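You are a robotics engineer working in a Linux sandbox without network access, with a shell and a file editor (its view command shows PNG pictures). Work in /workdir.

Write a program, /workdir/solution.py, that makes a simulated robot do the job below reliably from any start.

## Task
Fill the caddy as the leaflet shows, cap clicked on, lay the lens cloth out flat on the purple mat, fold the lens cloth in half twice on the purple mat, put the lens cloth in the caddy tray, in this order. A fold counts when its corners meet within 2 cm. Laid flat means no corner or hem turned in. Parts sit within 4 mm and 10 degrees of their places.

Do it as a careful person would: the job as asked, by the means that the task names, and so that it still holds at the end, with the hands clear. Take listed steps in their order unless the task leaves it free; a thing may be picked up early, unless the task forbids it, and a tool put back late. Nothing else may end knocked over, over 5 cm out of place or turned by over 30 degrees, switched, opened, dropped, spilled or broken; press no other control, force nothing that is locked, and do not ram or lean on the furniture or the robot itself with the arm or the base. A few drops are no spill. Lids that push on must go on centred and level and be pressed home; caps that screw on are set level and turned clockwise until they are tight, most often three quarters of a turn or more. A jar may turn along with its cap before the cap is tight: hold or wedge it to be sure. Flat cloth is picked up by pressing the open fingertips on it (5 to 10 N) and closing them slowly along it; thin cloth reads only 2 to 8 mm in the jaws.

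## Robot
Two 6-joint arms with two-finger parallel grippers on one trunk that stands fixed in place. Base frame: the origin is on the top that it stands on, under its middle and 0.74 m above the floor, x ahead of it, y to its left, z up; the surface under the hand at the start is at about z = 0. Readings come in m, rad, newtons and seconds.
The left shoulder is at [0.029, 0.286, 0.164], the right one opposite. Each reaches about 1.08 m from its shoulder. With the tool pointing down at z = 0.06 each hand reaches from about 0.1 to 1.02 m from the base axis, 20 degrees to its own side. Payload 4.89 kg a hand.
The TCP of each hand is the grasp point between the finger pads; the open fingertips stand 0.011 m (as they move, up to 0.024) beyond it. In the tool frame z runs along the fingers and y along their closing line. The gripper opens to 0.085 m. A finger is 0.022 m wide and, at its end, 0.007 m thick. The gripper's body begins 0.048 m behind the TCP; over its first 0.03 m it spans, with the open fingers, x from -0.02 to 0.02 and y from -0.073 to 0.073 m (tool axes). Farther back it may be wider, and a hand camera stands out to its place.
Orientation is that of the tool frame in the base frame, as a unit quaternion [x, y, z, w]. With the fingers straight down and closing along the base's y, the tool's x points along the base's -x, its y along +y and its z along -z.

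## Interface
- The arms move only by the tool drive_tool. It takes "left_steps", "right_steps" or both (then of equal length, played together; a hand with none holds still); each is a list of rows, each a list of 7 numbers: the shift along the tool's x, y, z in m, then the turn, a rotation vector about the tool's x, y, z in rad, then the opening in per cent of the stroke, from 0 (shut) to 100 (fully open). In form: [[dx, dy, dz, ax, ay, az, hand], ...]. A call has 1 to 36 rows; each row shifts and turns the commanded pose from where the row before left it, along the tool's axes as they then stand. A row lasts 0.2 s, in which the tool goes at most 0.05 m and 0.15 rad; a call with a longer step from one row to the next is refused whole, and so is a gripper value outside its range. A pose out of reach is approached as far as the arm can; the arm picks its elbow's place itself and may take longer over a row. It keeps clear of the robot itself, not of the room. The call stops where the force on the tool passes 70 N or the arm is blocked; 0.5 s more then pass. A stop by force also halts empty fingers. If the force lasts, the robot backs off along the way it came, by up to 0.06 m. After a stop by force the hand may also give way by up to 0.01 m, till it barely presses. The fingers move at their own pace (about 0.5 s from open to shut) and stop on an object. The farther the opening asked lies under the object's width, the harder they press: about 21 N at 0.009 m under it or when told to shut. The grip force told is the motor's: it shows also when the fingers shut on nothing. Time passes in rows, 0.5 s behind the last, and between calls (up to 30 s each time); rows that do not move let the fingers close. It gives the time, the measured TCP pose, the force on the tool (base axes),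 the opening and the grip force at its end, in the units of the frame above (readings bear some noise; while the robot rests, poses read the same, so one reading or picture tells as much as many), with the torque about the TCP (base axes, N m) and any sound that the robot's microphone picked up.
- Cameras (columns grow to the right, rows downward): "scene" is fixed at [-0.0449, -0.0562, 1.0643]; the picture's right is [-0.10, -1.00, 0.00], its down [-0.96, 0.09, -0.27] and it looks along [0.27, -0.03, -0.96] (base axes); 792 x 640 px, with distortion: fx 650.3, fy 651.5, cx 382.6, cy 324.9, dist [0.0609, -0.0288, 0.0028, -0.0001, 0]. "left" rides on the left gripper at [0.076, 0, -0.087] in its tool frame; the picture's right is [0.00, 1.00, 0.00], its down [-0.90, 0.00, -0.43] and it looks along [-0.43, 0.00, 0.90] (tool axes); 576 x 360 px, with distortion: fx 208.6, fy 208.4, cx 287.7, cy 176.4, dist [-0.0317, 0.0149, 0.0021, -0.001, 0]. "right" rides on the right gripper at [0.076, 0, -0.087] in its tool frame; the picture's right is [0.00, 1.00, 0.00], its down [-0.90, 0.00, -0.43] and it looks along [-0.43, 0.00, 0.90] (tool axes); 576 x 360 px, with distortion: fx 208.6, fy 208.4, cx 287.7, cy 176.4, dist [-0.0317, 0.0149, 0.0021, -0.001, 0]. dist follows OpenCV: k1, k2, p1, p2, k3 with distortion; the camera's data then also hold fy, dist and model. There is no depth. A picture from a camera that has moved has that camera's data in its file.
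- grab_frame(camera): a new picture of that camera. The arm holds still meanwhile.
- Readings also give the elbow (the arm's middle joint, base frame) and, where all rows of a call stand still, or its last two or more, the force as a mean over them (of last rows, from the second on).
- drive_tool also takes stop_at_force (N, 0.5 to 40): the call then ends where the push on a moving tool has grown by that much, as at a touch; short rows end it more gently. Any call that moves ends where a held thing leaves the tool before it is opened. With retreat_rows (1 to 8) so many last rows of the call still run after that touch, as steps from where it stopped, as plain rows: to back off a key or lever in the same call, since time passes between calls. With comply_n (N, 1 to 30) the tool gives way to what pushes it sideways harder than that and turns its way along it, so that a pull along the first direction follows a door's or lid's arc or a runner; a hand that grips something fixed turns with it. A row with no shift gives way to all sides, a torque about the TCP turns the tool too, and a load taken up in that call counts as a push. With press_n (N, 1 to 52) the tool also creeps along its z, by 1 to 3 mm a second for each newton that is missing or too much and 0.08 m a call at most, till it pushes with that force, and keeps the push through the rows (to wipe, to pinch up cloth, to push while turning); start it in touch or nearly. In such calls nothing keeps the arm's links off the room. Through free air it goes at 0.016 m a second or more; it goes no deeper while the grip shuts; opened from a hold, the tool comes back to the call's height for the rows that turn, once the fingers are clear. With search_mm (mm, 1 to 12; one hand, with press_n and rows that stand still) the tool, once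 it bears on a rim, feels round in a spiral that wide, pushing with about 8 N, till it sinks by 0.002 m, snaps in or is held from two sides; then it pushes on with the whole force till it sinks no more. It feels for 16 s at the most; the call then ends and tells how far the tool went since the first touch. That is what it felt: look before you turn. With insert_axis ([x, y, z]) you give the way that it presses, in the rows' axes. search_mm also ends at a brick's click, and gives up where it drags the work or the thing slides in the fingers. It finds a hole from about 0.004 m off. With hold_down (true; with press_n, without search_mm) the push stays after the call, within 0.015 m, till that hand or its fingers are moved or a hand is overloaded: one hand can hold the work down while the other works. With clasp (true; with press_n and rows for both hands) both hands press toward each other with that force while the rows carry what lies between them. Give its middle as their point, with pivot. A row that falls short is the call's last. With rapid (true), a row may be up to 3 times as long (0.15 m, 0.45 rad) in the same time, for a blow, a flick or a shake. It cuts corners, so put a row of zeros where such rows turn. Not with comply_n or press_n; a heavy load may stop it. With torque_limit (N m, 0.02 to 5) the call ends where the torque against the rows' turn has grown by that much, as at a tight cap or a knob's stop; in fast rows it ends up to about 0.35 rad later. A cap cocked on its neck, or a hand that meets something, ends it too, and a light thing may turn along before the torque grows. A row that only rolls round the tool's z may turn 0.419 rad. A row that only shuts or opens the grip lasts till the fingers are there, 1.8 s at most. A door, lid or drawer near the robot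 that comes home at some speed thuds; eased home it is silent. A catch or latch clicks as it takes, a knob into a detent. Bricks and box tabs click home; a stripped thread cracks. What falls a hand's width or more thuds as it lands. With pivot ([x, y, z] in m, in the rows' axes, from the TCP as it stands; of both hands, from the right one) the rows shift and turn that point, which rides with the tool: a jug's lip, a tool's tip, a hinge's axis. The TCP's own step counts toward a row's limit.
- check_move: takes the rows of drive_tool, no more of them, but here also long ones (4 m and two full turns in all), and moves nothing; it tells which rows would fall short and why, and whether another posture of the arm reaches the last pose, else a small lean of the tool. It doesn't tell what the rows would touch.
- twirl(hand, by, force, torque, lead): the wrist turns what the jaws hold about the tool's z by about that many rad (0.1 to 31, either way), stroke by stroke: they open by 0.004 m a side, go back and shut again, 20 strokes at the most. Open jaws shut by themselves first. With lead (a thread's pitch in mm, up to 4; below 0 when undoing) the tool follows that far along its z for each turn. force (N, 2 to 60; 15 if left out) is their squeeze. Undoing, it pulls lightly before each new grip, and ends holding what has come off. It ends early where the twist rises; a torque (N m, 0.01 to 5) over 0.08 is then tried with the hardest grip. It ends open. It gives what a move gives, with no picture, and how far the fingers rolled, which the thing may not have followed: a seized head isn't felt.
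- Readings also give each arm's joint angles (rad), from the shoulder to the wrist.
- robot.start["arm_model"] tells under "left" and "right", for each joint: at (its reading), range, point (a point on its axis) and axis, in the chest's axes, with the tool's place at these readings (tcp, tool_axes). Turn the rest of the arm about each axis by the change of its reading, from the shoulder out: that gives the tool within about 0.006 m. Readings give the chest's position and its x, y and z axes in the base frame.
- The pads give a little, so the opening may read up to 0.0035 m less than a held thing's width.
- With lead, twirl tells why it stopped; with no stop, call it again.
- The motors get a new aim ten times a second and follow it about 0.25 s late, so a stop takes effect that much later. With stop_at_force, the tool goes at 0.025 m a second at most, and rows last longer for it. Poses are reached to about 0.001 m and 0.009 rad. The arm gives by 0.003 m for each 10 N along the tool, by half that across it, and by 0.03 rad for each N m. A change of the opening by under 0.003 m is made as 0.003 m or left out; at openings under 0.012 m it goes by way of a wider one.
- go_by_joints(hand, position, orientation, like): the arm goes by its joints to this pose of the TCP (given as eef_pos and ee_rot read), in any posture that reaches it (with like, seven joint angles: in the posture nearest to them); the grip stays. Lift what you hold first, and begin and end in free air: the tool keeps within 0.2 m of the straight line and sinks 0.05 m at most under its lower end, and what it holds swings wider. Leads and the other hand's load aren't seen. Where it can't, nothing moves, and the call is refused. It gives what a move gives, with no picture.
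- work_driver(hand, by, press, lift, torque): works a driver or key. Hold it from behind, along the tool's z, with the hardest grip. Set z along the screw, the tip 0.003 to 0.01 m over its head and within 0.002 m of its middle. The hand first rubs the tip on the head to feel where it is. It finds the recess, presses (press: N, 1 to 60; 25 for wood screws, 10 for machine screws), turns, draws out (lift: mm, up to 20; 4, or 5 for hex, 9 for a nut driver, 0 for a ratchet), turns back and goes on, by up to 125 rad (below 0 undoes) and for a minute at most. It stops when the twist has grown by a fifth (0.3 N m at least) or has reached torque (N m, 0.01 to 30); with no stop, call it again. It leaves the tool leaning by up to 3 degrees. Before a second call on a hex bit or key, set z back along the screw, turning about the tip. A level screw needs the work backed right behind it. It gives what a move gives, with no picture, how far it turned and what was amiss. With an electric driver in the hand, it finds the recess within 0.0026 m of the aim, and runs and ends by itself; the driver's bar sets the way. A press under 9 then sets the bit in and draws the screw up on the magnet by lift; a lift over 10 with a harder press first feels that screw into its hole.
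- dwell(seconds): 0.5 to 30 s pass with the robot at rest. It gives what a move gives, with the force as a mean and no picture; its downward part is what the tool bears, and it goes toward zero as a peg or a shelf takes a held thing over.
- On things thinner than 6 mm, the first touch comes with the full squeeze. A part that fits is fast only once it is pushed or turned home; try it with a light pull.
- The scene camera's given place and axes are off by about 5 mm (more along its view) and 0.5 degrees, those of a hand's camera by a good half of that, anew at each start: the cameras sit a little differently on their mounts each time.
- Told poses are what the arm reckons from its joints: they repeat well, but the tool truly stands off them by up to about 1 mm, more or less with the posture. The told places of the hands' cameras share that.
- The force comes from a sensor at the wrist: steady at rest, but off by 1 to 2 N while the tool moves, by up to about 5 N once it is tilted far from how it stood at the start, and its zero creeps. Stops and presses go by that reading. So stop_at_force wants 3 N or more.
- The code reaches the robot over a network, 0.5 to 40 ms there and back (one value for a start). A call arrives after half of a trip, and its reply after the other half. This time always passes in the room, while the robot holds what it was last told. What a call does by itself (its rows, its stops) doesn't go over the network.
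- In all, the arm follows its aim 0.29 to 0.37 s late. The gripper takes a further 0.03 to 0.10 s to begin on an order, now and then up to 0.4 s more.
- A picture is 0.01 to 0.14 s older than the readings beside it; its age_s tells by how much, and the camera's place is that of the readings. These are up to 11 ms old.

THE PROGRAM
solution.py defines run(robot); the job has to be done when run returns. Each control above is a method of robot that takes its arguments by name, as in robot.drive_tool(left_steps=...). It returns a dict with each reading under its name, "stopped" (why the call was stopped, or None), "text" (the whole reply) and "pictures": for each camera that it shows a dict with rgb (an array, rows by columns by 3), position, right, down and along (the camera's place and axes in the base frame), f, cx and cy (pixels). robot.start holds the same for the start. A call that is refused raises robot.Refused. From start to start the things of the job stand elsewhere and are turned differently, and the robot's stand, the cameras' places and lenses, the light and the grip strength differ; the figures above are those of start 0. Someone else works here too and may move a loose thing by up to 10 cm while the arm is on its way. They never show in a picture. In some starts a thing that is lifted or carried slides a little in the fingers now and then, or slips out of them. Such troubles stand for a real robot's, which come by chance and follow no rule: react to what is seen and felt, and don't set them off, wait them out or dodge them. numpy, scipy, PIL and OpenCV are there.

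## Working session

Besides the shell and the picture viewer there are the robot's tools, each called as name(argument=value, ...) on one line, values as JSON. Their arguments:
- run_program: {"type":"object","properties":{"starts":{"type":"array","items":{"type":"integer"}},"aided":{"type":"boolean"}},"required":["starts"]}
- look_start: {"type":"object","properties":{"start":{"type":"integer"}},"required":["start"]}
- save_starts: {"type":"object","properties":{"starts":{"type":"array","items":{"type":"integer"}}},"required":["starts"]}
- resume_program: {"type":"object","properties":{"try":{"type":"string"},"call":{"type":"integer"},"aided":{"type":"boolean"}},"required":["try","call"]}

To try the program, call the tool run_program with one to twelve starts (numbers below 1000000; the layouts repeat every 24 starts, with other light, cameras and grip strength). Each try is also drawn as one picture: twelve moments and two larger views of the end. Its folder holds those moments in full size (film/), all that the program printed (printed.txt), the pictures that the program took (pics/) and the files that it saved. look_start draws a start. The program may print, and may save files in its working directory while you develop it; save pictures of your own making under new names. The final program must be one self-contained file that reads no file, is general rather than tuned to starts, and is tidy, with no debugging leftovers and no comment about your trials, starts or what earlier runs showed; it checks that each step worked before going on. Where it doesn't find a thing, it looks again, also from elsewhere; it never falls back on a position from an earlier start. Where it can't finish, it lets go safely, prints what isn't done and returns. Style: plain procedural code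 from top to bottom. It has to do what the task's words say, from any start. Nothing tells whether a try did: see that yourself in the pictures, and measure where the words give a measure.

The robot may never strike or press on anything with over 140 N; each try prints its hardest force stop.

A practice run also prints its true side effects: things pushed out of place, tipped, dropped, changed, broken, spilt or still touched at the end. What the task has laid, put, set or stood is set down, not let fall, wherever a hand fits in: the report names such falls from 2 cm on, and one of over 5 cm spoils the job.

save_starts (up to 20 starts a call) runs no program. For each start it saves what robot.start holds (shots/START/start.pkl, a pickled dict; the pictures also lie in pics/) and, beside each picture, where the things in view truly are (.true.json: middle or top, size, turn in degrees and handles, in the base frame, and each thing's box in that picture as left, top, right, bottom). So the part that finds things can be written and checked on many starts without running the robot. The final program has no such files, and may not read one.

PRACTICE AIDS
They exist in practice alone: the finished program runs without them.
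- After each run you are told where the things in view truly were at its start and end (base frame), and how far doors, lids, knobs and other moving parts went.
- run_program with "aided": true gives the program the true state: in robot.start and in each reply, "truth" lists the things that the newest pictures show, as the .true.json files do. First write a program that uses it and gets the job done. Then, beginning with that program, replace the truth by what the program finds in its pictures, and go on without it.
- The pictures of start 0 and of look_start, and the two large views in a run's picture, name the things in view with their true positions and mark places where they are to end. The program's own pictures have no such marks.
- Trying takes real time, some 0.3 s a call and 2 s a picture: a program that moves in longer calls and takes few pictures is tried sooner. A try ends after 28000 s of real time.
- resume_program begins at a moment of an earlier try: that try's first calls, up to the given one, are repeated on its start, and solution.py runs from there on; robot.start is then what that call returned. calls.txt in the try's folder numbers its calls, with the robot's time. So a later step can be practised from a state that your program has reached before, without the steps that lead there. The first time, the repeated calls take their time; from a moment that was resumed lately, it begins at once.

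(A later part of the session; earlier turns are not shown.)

```bash
cd /workdir; cat src/motion.py src/cam.py src/see.py
```

```text
import cv2
import numpy as np
from scipy import ndimage
from scipy.optimize import least_squares
from scipy.spatial.transform import Rotation

HANDS = ("left", "right")
OTHER = {"left": "right", "right": "left"}
SIDE = {"left": 1.0, "right": -1.0}
STROKE = 0.085
ARM_OFFSET = 0.134      # the tool stands this far beside the plane of the arm
ROLL_RANGE = 2.98
DOWN = np.diag([-1.0, 1.0, -1.0])
UP = np.array([0.0, 0.0, 1.0])

S = {}                  # the robot, its last readings and what is known of the room


class Trouble(Exception):
    """A step could not be done."""


# ---------------------------------------------------------------- geometry

def unit(v):
    v = np.asarray(v, float)
    return v / max(np.linalg.norm(v), 1e-12)


def wrap(a):
    return (a + np.pi) % (2 * np.pi) - np.pi


def way(angle):
    return np.array([np.cos(angle), np.sin(angle)])


def angle_of(v):
    return float(np.arctan2(v[1], v[0]))


def across(v):
    return np.array([-v[1], v[0]])


def at(xy, z):
    return np.array([xy[0], xy[1], z], float)


def dist(a, b):
    return float(np.linalg.norm(np.asarray(a, float) - np.asarray(b, float)))


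def pose(p, heading, lean=(0.0, 0.0)):
    """A tool pose: place, the way the hand camera faces, and the way the fingers lean (rad)."""
    return np.array([p[0], p[1], p[2], heading, lean[0], lean[1]], float)


def axes_of(q):
    tilt = Rotation.from_rotvec([q[5], -q[4], 0.0])
    return (tilt * Rotation.from_rotvec([0.0, 0.0, q[3]])).as_matrix() @ DOWN


def arm_bearing(hand, p):
    d = np.asarray(p[:2]) - S["base"][hand]
    return angle_of(d) + SIDE[hand] * np.arcsin(min(1.0, ARM_OFFSET / np.linalg.norm(d)))


def unwound(hand, q):
    """The same pose, its heading within the half turn either side of the arm's bearing."""
    q = np.array(q, float)
    bearing = arm_bearing(hand, q[:3] - 0.242 * axes_of(q)[:, 2])
    q[3] = bearing + wrap(q[3] - bearing)
    return q


def roll_of(hand, q):
    return wrap(q[3] - arm_bearing(hand, q[:3] - 0.242 * axes_of(q)[:, 2]))


# ---------------------------------------------------------------- readings and moves

def note(reply):
    S["last"] = {**S.get("last", {}), **reply}
    S["snapped"] = S.get("snapped", False) or "snap" in reply["text"].partition("heard:")[2]
    return reply


def tool_frame(hand):
    r = S["last"]
    return np.array(r[hand + "_eef_pos"]), Rotation.from_quat(r[hand + "_ee_rot"]).as_matrix()


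def here(hand):
    p, m = tool_frame(hand)
    z = m[:, 2]
    lean = unit(z[:2]) * np.arccos(np.clip(-z[2], -1, 1))
    level = Rotation.from_rotvec([-lean[1], lean[0], 0.0]).as_matrix() @ m
    return unwound(hand, pose(p, angle_of(-level[:, 0]), lean))


def width(hand):
    return S["last"][hand + "_gripper_width"]


def force(hand):
    return np.array(S["last"][hand + "_force"], float)


def rows_between(hand, poses, openings):
    p, m = tool_frame(hand)
    rows = []
    for q, opening in zip(poses, openings):
        n = axes_of(q)
        turn = Rotation.from_matrix(m.T @ n).as_rotvec()
        grip = float(np.clip(100 * opening / STROKE, 0, 100))
        rows.append([float(v) for v in (*(m.T @ (q[:3] - p)), *turn, grip)])
        p, m = q[:3], n
    return rows


def leg_rows(a, b, step):
    turn = np.hypot(b[3] - a[3], dist(a[4:], b[4:]))
    return max(1, int(np.ceil(max(dist(a[:3], b[:3]) / step, turn / min(0.14, step * 6)))))


def drive(routes, step=0.045, grip=None, hold=0, **options):
    """Lead the hands along their lists of poses, leg by leg together, and then stand for some rows."""
    tracks = {h: [here(h)] for h in routes}
    for leg in zip(*routes.values()):
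        goals = {h: unwound(h, q) for h, q in zip(routes, leg)}
        n = max(leg_rows(tracks[h][-1], goals[h], step) for h in routes)
        for h in routes:
            tracks[h] += list(np.linspace(tracks[h][-1], goals[h], n + 1)[1:])
    tracks = {h: t[1:] + [t[-1]] * hold for h, t in tracks.items()}
    for h in routes:
        if grip is not None:
            S["grip"][h] = grip[h] if isinstance(grip, dict) else grip
    total = len(next(iter(tracks.values())))
    reply = None
    for i in range(0, total, 36):
        steps = {h + "_steps": rows_between(h, t[i:i + 36], [S["grip"][h]] * 36) for h, t in tracks.items()}
        reply = note(S["robot"].drive_tool(**steps, **options))
        if reply["stopped"]:
            break
    return reply


def go(hand, *poses, **options):
    return drive({hand: list(poses)}, **options)


def still(hands, openings, **options):
    """Rows that stand still while the fingers follow the openings."""
    steps = {}
    for h in hands:
        own = openings[h] if isinstance(openings, dict) else openings
        steps[h + "_steps"] = [[0.0] * 6 + [float(np.clip(100 * o / STROKE, 0, 100))] for o in own]
        S["grip"][h] = own[-1]
    return note(S["robot"].drive_tool(**steps, **options))


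def shifted(hand, d):
    q = here(hand)
    q[:3] += d
    return q


def at_height(q, z):
    q = np.array(q, float)
    q[2] = z
    return q


def shortfall(routes):
    """What the robot says against these routes, or an empty text."""
    steps = {}
    for h, poses in routes.items():
        track = [here(h)]
        for q in poses:
            track += list(np.linspace(track[-1], unwound(h, q), 1 + min(3, 36 // len(poses)))[1:])
        steps[h + "_steps"] = rows_between(h, track[1:], [S["grip"][h]] * 36)
    text = S["robot"].check_move(**steps)["text"]
    return text if "fall short" in text else ""


def begin(robot):
    S.clear()
    S["robot"] = robot
    note(robot.start)
    S["base"] = {h: np.array([0.06, 0.42 * SIDE[h]]) for h in HANDS}
    S["mount"] = {h: np.zeros(6) for h in HANDS}
    S["gain"], S["parts"], S["feet"], S["done"] = {}, {}, {}, []
    S["grip"] = {h: STROKE if width(h) > 0.08 else (0.0 if width(h) < 0.012 else width(h)) for h in HANDS}

def detour(hand, a, b):
    """Poses from a to b that pass in front of the pole and round the arm's own base."""
    a, b = unwound(hand, a), unwound(hand, b)
    for middle, radius in ((S["base"][hand], 0.3), (np.zeros(2), 0.12)):
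        run = b[:2] - a[:2]
        t = (middle - a[:2]) @ run / max(run @ run, 1e-9)
        if 0.1 < t < 0.9 and dist(a[:2] + t * run, middle) < radius - 0.01 and np.linalg.norm(run) > 0.1:
            bearings = [angle_of(q[:2] - middle) for q in (a, b)]
            via = (a + b) / 2
            via[:2] = middle + way(np.mean(bearings)) * max(radius + 0.04, np.mean([dist(q[:2], middle) for q in (a, b)]))
            via[3] += wrap((roll_of(hand, a) + roll_of(hand, b)) / 2 - roll_of(hand, via))
            return detour(hand, a, via) + detour(hand, via, b)
    return [b]


def route_to(hand, goal, height):
    """Up to the height, across, and down to the goal."""
    start = here(hand)
    first, last = at_height(start, max(start[2], height)), at_height(goal, max(goal[2], height))
    if dist(start[:2], goal[:2]) < 0.01:
        return [last, goal] if abs(wrap(start[3] - goal[3])) > 0.1 else [goal]
    return [first] * bool(first[2] > start[2] + 0.01) + detour(hand, first, last) + [goal] * bool(last[2] > goal[2])


def travel(hand, goal, height=0.15, **options):
    return go(hand, *route_to(hand, goal, height), **options)


def park(hand):
    """Swing the arm out to its own side, as far as there is room, to leave the table to the other one."""
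    goal = pose([-0.1, 0.92 * SIDE[hand], 0.42], 2.1 * SIDE[hand])
    if "mat" not in S or SIDE[hand] * (goal[1] - S["mat"][1]) > 1.05:
        goal = pose([0.48, 0.45 * SIDE[hand], 0.42], 0.2 * SIDE[hand])
    if dist(here(hand)[:3], goal[:3]) > 0.02:
        travel(hand, goal, 0.3, step=0.049)


def in_reach(hand, xy):
    base = S["base"][hand]
    run = np.asarray(xy[:2]) - base
    past_pole = np.clip(-base @ run / (run @ run), 0, 1)
    return (0.29 < np.linalg.norm(run) < 0.87 and dist(xy[:2], S["base"][OTHER[hand]]) > 0.15
            and np.linalg.norm(base + past_pole * run) > 0.045)



# ---------------------------------------------------------------- cameras

def lens(pic):
    k = np.array([[pic["f"], 0, pic["cx"]], [0, pic.get("fy", pic["f"]), pic["cy"]], [0, 0, 1.0]])
    return k, np.asarray(pic.get("dist", np.zeros(5)), float)


def camera_axes(pic):
    return np.array([pic["right"], pic["down"], pic["along"]], float)


def project(pic, points):
    """Pixels of points in the base frame; far outside the picture for what the camera cannot see."""
    k, (k1, k2, p1, p2, k3) = lens(pic)
    c = (np.asarray(points, float) - pic["position"]) @ camera_axes(pic).T
    depth = np.maximum(c[..., 2], 1e-6)
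    x, y = c[..., 0] / depth, c[..., 1] / depth
    r2 = np.minimum(x * x + y * y, 4.0)
    radial = 1 + r2 * (k1 + r2 * (k2 + r2 * k3))
    u = k[0, 0] * (x * radial + 2 * p1 * x * y + p2 * (r2 + 2 * x * x)) + k[0, 2]
    v = k[1, 1] * (y * radial + p1 * (r2 + 2 * y * y) + 2 * p2 * x * y) + k[1, 2]
    return np.where((r2 < 4.0)[..., None], np.stack([u, v], -1), -1e4)


def rays(pic, pixels):
    k, d = lens(pic)
    pixels = np.asarray(pixels, float).reshape(-1, 1, 2)
    n = cv2.undistortPoints(pixels, k, d).reshape(-1, 2) if len(pixels) else np.zeros((0, 2))
    return np.c_[n, np.ones(len(n))] @ camera_axes(pic)


def on_level(pic, pixels, z):
    r = rays(pic, pixels)
    return (pic["position"] + r * ((z - pic["position"][2]) / r[:, 2:3]))[:, :2]


def sample(image, pixels, outside=0.0):
    uv = np.asarray(pixels, np.float32)
    return cv2.remap(image, uv[..., 0], uv[..., 1], cv2.INTER_LINEAR, borderValue=(outside,) * 4)


def plan_grid(middle, half, cell):
    xs = np.arange(-half[0], half[0], cell) + middle[0]
    ys = np.arange(-half[1], half[1], cell) + middle[1]
    return np.stack(np.meshgrid(xs, ys, indexing="ij"), -1)


def from_above(pic, image, grid, z):
    """The image as it falls on the level z, at the places of the grid."""
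    return sample(image, project(pic, np.dstack([grid, np.full(grid.shape[:2], z)])))

def remounted(pic, mount):
    """The picture with its camera's place and axes corrected by a shift and a turn in the camera's axes."""
    axes = camera_axes(pic)
    right, down, along = Rotation.from_rotvec(mount[3:]).as_matrix().T @ axes
    return {**pic, "position": np.asarray(pic["position"]) + mount[:3] @ axes,
            "right": right, "down": down, "along": along}


def in_sight(pixels):
    """Which pixels of a hand camera lie in the picture and beside the open fingers."""
    u, v = np.abs(pixels[..., 0] - 288), pixels[..., 1]
    limit = np.where(u < 50, 280, 194 + 0.5 * np.maximum(0, u - 100))
    return (u < 284) & (v > 3) & (v < limit)


# ---------------------------------------------------------------- colours

def channels(pic, blur=0.8):
    return cv2.split(cv2.GaussianBlur(pic["rgb"] * pic.get("gain", np.ones(3, np.float32)), (0, 0), blur) + 4)


def grey_gain(pic):
    """The gain of each channel that makes the bare table grey."""
    c = pic["rgb"][:200].reshape(-1, 3).astype(np.float32) + 1
    pale = (c.max(1) < 1.5 * c.min(1)) & (c[:, 1] > 0.97 * np.sqrt(c[:, 0] * c[:, 2])) & (c[:, 1] > 70)
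    return np.median(c[pale, 1:2] / c[pale], axis=0) if pale.any() else np.ones(3, np.float32)


def purple(pic):
    r, g, b = channels(pic)
    return ((g < 0.9 * np.sqrt(r * b)) & (b > 1.05 * r) & (r > 0.88 * g) & (g > 35)).astype(np.float32)


def teal(pic):
    r, g, b = channels(pic)
    return ((r < 0.75 * g) & (b > 0.9 * g) & (b < 1.3 * g) & (g > 30)).astype(np.float32)


def yellow(pic):
    r, g, b = channels(pic)
    return ((b < 0.48 * np.minimum(r, 1.15 * g)) & (g > 35) & (g > 0.76 * r)).astype(np.float32)


def green(pic):
    r, g, b = channels(pic, 0.6)
    return np.clip((g / np.maximum(r, b) - 1.06) / 0.2, 0, 1) * (g > 30)


def blue(pic):
    r, g, b = channels(pic, 0.6)
    return np.clip((b / r - 1.16) / 0.4, 0, 1) * (g > r + 0.12 * (b - r)) * (g < r + 0.65 * (b - r)) * (b > 30)


def largest(mask):
    labels, count = ndimage.label(mask)
    return labels == 1 + np.argmax(np.bincount(labels.ravel())[1:]) if count else mask


def outline_of(mask, grid):
    contours = cv2.findContours(mask.astype(np.uint8), cv2.RETR_EXTERNAL, cv2.CHAIN_APPROX_NONE)[0]
    c = max(contours, key=len)[:, 0]
    return grid[c[:, 1], c[:, 0]]


# ---------------------------------------------------------------- fitting edges

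def placed(place, points):
    """Points given in a thing's own axes, in the base frame; place is x, y and turn."""
    u = way(place[2])
    points = np.asarray(points, float)
    return place[:2] + points[..., :1] * u + points[..., 1:2] * across(u)


def box_edge(middle, size, margin, gap):
    """Points on a rectangle's sides, with their outward normals."""
    points, normals = [], []
    for axis in (0, 1):
        run = np.arange(margin - size[1 - axis] / 2, size[1 - axis] / 2 - margin + 1e-9, gap)
        for sign in (-1, 1):
            n = np.eye(2)[axis] * sign
            points.append(middle + n * size[axis] / 2 + run[:, None] * np.eye(2)[1 - axis])
            normals.append(np.tile(n, (len(run), 1)))
    return np.vstack(points), np.vstack(normals)


def ring_edge(middle, diameter):
    normals = way(np.linspace(0, 2 * np.pi, 24, endpoint=False)).T
    return middle + normals * diameter / 2, normals


def edge_pixels(pic, image, points, normals, z, reach):
    """Where the image falls most steeply along each normal, and whether that is a clear edge."""
    steps = np.linspace(-reach, reach, 41)
    line = points[:, None] + steps[:, None] * normals[:, None]
    level = np.broadcast_to(np.reshape(z, (-1, 1)), line.shape[:2])
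    pixels = project(pic, np.dstack([line, level]))
    fall = -ndimage.gaussian_filter1d(sample(image, pixels), 1.5, axis=1, order=1, mode="nearest")
    peak = fall.max(1)
    weight = np.maximum(fall - 0.6 * peak[:, None], 0) * (np.abs(np.arange(41) - fall.argmax(1)[:, None]) < 8)
    offset = (weight @ steps) / np.maximum(weight.sum(1), 1e-9)
    seen = in_sight(pixels).all(1)
    clear = seen & (np.abs(offset) < 0.8 * reach) & (peak > 0.3 * np.percentile(np.append(peak[seen], 0), 75))
    return project(pic, np.c_[points + offset[:, None] * normals, level[:, 0]]), clear


def edge_misses(pic, pixels, points, normals, z):
    """How far, in pixels, the seen edge lies from the model's."""
    r = rays(pic, pixels)
    depth = (z - pic["position"][2]) / r[:, 2]
    hits = pic["position"][:2] + r[:, :2] * depth[:, None]
    return ((hits - points) * normals).sum(1) * pic["f"] / depth
```

```bash
cd /workdir; cat src/room.py src/find.py
```

```text
# ---------------------------------------------------------------- the mat and the caddy

MAT_TOP = 0.002


def mat_edge(mat):
    """The mat's border; mat is x, y, turn, length and width."""
    points, normals = box_edge(np.zeros(2), np.ones(2), 0.06, 0.04)
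    return placed(mat[:3], points * mat[3:5]), placed(mat[:3] * [0, 0, 1], normals)


def rough_box(pic, mask, z):
    """Middle, turn and sides of the rectangle round the largest patch of a colour, or None."""
    grid = plan_grid((0.35, -0.2), (0.4, 0.7), 0.004)
    patch = largest(ndimage.binary_opening(from_above(pic, mask, grid, z) > 0.5, iterations=2))
    if patch.sum() * 0.004 ** 2 < 0.01:
        return None
    middle, size, turn = cv2.minAreaRect(outline_of(patch, grid).astype(np.float32))
    quarters = int(np.round(turn / 90))
    return np.array([*middle, np.radians(turn - 90 * quarters), *(size[::-1] if quarters % 2 else size)])


def calibrate(views, mat):
    """Fit the mat and the mounts of both hand cameras to the mat's border in all the views."""
    def parts(x):
        return x[:5], dict(zip(HANDS, x[5:].reshape(2, 6)))

    def misses(x):
        mat, mounts = parts(x)
        points, normals = mat_edge(mat)
        out = [edge_misses(remounted(pic, mounts[hand]), pixels[ok], points[ok], normals[ok], z[ok]) / 0.4
               for (hand, pic), (pixels, ok, z) in zip(views, found)]
        return np.concatenate(out + [x[5:] / np.tile([0.004] * 3 + [0.006] * 3, 2)])

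    x = np.concatenate([mat, S["mount"]["left"], S["mount"]["right"]])
    for reach in (0.02, 0.009, 0.006):
        mat, mounts = parts(x)
        points, normals = mat_edge(mat)
        found = []
        for hand, raw in views:
            pic = remounted(raw, mounts[hand])
            r, g, b = channels(pic, 0.6)
            z = np.where(((pic["position"][:2] - points) * normals).sum(1) > 0, 0.0, MAT_TOP)
            found.append((*edge_pixels(pic, 0.35 * r + 0.65 * b - 1.1 * g, points, normals, z, reach), z))
        fit = least_squares(misses, x, loss="cauchy", x_scale=0.001)
        x = fit.x
    S["mat"], S["mount"] = parts(x)
    return float(np.median(np.abs(fit.fun)) * 0.4)


CADDY_SIZE = np.array([0.252, 0.196])
CADDY_TOP = 0.02
TRAY = np.array([-0.028, 0.0])
TRAY_SIDE = 0.182
SEATS = {"brush": np.array([0.094, -0.002]), "tube": np.array([0.094, -0.075]), "bottle": np.array([0.094, 0.075])}


def fit_place(pic, place, edges, reaches):
    """Move a flat model till its edges lie on the picture's; gives the place and the share of edges that fit.

    Each edge is an image that falls outward across it, points, normals, and its heights
    where it faces the camera and where it faces away."""
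    for reach in reaches:
        found = []
        for image, points, normals, facing_z, away_z in edges:
            outward = placed(place * [0, 0, 1], normals)
            z = np.where(((pic["position"][:2] - placed(place, points)) * outward).sum(1) > 0, facing_z, away_z)
            pixels, ok = edge_pixels(pic, image, placed(place, points), outward, z, reach)
            found.append((pixels[ok], points[ok], outward[ok], z[ok]))
        pixels, points, outward, z = (np.concatenate(part) for part in zip(*found))
        if len(z) < 12:
            return place, 0.0
        start = place

        def misses(x):
            return np.append(edge_misses(pic, pixels, placed(x, points), outward, z), (x - start) * [20, 20, 2])

        place = least_squares(misses, start, loss="cauchy", f_scale=0.5, x_scale=0.001).x
    return place, float(np.mean(np.abs(misses(place)[:-3]) < 1.2))


def fit_caddy(pic, place):
    """The caddy's place from its border, its tray and the rims of its empty holes."""
    r, g, b = channels(pic, 0.6)
    border = [(g - r, *box_edge(np.zeros(2), CADDY_SIZE, 0.015, 0.008), 0.0, CADDY_TOP)]
    place = fit_place(pic, place, border, (0.016, 0.008, 0.005))[0]
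    rims = {"tube": ring_edge(SEATS["tube"], 0.0232), "bottle": ring_edge(SEATS["bottle"], 0.0314),
            "brush": box_edge(SEATS["brush"], np.array([0.016, 0.104]), 0.004, 0.004),
            "tray": box_edge(TRAY, np.full(2, TRAY_SIDE), 0.008, 0.006)}
    inner = [(-np.log(g), *rim, CADDY_TOP, CADDY_TOP) for name, rim in rims.items() if name not in S["done"]]
    return fit_place(pic, place, border + inner, (0.0035, 0.0025))


def find_caddy(pic):
    """Note the caddy's place if the picture shows all of it."""
    box = rough_box(pic, teal(pic), CADDY_TOP / 2)
    if box is None or np.any(np.abs(box[3:] - CADDY_SIZE) > 0.025):
        return False
    S["caddy"] = fit_caddy(pic, box[:3])[0]
    return True


def raw_picture(hand):
    pic = S["robot"].grab_frame(camera=hand)["pictures"][hand]
    if hand not in S["gain"]:
        S["gain"][hand] = grey_gain(pic)
    return {**pic, "gain": S["gain"][hand]}


def look(hand):
    return remounted(raw_picture(hand), S["mount"][hand])


def on_mat(dx, dy):
    return placed(S["mat"][:3], [dx, dy])


def find_mat():
    """Find the mat and the caddy, and calibrate both hand cameras on the mat."""
    park("left")
    for x, y in ((0.36, -0.12), (0.4, -0.4), (0.36, 0.15), (0.46, -0.2)):
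        travel("right", pose([x, y, 0.4], 0.0), 0.3)
        first = raw_picture("right")
        mat = rough_box(first, purple(first), MAT_TOP)
        if mat is not None and min(mat[3:]) > 0.3:
            break
    else:
        raise Trouble("the purple mat was not found")
    S["mat"] = mat
    views = [("right", first)]
    for dx, dy, z, heading in ((0.0, -0.02, 0.28, -1.57), (0.12, -0.12, 0.12, 0.0), (0.12, 0.14, 0.12, 1.57), (0.0, 0.0, 0.28, 1.57)):
        travel("right", pose([*on_mat(dx, dy), z], heading), 0.12)
        views.append(("right", raw_picture("right")))
    if calibrate(views, mat) > 0.5:
        raise Trouble("the mat's border does not fit the pictures")
    S["views"] = views
    if not any(find_caddy(remounted(raw, S["mount"]["right"])) for _, raw in views):
        search_caddy()


def search_caddy():
    for dx, dy in ((0.0, -0.25), (0.05, -0.15), (0.05, -0.35)):
        travel("right", pose([*on_mat(dx, dy), 0.36], 0.0), 0.2)
        if find_caddy(look("right")):
            return
    raise Trouble("the caddy was not found")
# ---------------------------------------------------------------- finding the parts

# radius, height, and for the upright parts their coloured bands (colour, from z, to z)
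PARTS = {
    "brush": {"radius": 0.0065, "height": 0.013, "grasp": 0.027},
    "tube": {"radius": 0.011, "height": 0.072, "grasp": 0.066, "bands": [(green, 0.005, 0.021), (green, 0.053, 0.063)]},
    "bottle": {"radius": 0.015, "height": 0.099, "grasp": 0.07, "bands": [(blue, 0.051, 0.063)]},
    "cap": {"radius": 0.011, "height": 0.025, "grasp": 0.028, "bands": [(blue, 0.002, 0.025)]},
}


def upright_sightings(pic, name, foot=0.0):
    """Places where a patch of the picture has the colour and the size of the part's band."""
    radius, found = PARTS[name]["radius"], []
    for colour, low, high in PARTS[name]["bands"]:
        weight = colour(pic)
        labels, count = ndimage.label(weight > 0)
        patches = np.arange(1, count + 1)
        areas = ndimage.sum(weight, labels, patches)
        middles = np.reshape(ndimage.center_of_mass(weight, labels, patches), (-1, 2))[:, ::-1]
        keep = (areas > 6) & in_sight(middles)
        for area, ray in zip(areas[keep], rays(pic, middles[keep])):
            if ray[2] > -0.2:
                continue
            depth = (foot + (low + high) / 2 - pic["position"][2]) / ray[2]
            slant = unit(ray)
            face = 2 * radius * (high - low) * np.linalg.norm(slant[:2])
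            xy = pic["position"][:2] + ray[:2] * depth
            if high < PARTS[name]["height"]:
                xy += 0.95 * radius * unit(ray[:2])
            else:
                face -= np.pi * radius ** 2 * slant[2]
            size = area / (face * (pic["f"] / depth) ** 2 * np.linalg.norm(ray))
            if 0.4 < size < 1.7:
                found.append(np.array([*xy, size]))
    return found


def brush_sightings(pic, middle, half, foot=0.0):
    """Places and turns of a dark bar with a tan tip."""
    cell = 0.002
    grid = plan_grid(middle, half, cell)
    pixels = project(pic, np.dstack([grid, np.full(grid.shape[:2], foot + 0.008)]))
    r, g, b = (sample(c, pixels, 1.0) for c in channels(pic, 0.6))
    seen = in_sight(pixels)
    bright = ndimage.maximum_filter(cv2.blur(np.maximum(g, b), (3, 3)), 15)
    dark = seen * np.clip((0.62 - np.maximum.reduce([r, g, b]) / bright) / 0.15, 0, 1)
    tan = seen * np.clip((r / b - 1.25) / 0.3, 0, 1) * (r > 1.15 * g)
    cells = np.argwhere((cv2.blur(dark, (3, 3)) > 0.7) & (ndimage.maximum_filter(tan, 45) > 0.5))
    turns = np.radians(np.arange(0, 360, 6))

    def mean_of(image, alongs, acrosses):
        spots = np.array([[placed(np.array([0, 0, turn]), [s, t]) for s in alongs for t in acrosses] for turn in turns])
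        index = cells[:, None, None] + np.round(spots / cell).astype(int) + 32
        return np.pad(image, 32)[index[..., 0], index[..., 1]].mean(-1)

    handle, tip = np.linspace(-0.047, 0.019, 7), (0.036, 0.041, 0.046)
    score = (0.7 * (mean_of(dark, handle, (-0.003, 0.003)) - mean_of(dark, handle[::2], (-0.017, 0.017)) / 2
                    - mean_of(dark, (-0.058, 0.028), (0.0,)) / 2)
             + 0.3 * (mean_of(tan, tip, (-0.003, 0.003)) - mean_of(tan, tip, (-0.015, 0.015)) / 2))
    found = []
    for i in sorted(np.flatnonzero(score.max(1) > 0.86), key=lambda i: -score[i].max()):
        if all(dist(grid[tuple(cells[i])], other[:2]) > 0.04 for other in found):
            found.append(np.array([*grid[tuple(cells[i])], turns[score[i].argmax()], score[i].max()]))
    return found


def fit_brush(pic, place, foot=0.0):
    """The brush's place from the edges of its dark handle."""
    points, normals = box_edge(np.array([-0.014, 0.0]), np.array([0.072, 0.013]), 0.003, 0.002)
    ferrule = normals[:, 0] > 0.5
    edge = (-channels(pic, 0.6)[1], points, normals, foot + np.where(ferrule, 0.013, 0.002), foot + np.where(ferrule, 0.013, 0.011))
    return fit_place(pic, place, [edge], (0.005, 0.003))


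def sightings(pic, name, middle, half, foot=0.0):
    if name == "brush":
        return brush_sightings(pic, middle, half, foot)
    return [s for s in upright_sightings(pic, name, foot) if np.all(np.abs(s[:2] - middle) < half)]


def sight_near(pic, name, xy, within, foot=0.0):
    """The part's place in the picture, if it is within that distance of xy."""
    seen = [s for s in sightings(pic, name, xy, (within + 0.07,) * 2, foot) if dist(s[:2], xy) < within]
    if not seen:
        return None
    nearest = min(seen, key=lambda s: dist(s[:2], xy))
    if name == "brush":
        place, share = fit_brush(pic, nearest[:3], foot)
        return place if share > 0.5 else None
    return np.array([*np.mean([s[:2] for s in seen if dist(s[:2], nearest[:2]) < 0.006], axis=0), 0.0])


def agreed_place(name, views):
    """The place at which the most views show the part, if at least two do."""
    best, place = 1.0, None
    for guess in (s for view in views for s in view):
        alike = [min(view, key=lambda s: dist(s[:2], guess[:2])) for view in views if view]
        alike = [s for s in alike if dist(s[:2], guess[:2]) < 0.009]
        support = sum(min(s[-1], 1.0) for s in alike)
        if len(alike) > 1 and support > best:
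            best, place = support, np.array([*np.mean([s[:2] for s in alike], axis=0), guess[2] * (name == "brush")])
    return place


def cloth_cells(pic, z=0.015, cell=0.003):
    """Places in plan that the picture shows covered by the cloth."""
    grid = plan_grid((0.25, -0.1), (0.5, 0.65), cell)
    return grid[largest(from_above(pic, yellow(pic), grid, z) > 0.5)]


def survey_stands():
    """Poses to look from: first across the table beside the mat, then down on the cloth, then from the other sides."""
    for dx, dy, heading in ((0.17, 0.04, 1.57), (0.02, 0.04, 1.57), (-0.12, 0.1, 1.75)):
        yield pose([*on_mat(dx, dy), 0.25], heading, 0.4 * way(heading))
    if len(S["cloth"]):
        middle = S["cloth"].mean(0)
        for heading, shift in ((2.6, (0.05, 0.0)), (1.6, (0.07, 0.03)), (2.0, (0.09, -0.02))):
            yield pose([*(middle + shift), 0.2], heading)
    for dx, dy, heading in ((0.1, 0.18, 1.0), (0.1, 0.3, -1.57), (-0.1, 0.3, -1.57), (0.05, 0.0, 0.0), (0.0, -0.05, -1.57)):
        yield pose([*on_mat(dx, dy), 0.25], heading, 0.3 * way(heading))


def survey(names):
    """Look over the table, from more places if need be, till the parts are found; gives those that are not."""
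    park("left")
    views, missing, S["cloth"] = {name: [] for name in names}, list(names), []
    for count, stand in enumerate(survey_stands()):
        if count >= 3 and shortfall({"right": route_to("right", stand, 0.2)}):
            continue
        travel("right", stand, 0.2, grip=STROKE)
        pic = look("right")
        if count == 2:
            S["cloth"] = cloth_cells(pic)
        for name in missing:
            views[name].append([s for s in sightings(pic, name, on_mat(-0.05, 0.0), (0.38, 0.46))
                                if all(dist(s[:2], seat_of(done)[:2]) > 0.04 for done in S["done"])])
        if count >= 2:
            found = {name: agreed_place(name, views[name]) for name in missing}
            S["parts"].update({name: place for name, place in found.items() if place is not None})
            missing = [name for name, place in found.items() if place is None]
            if not missing:
                break
    return missing
```

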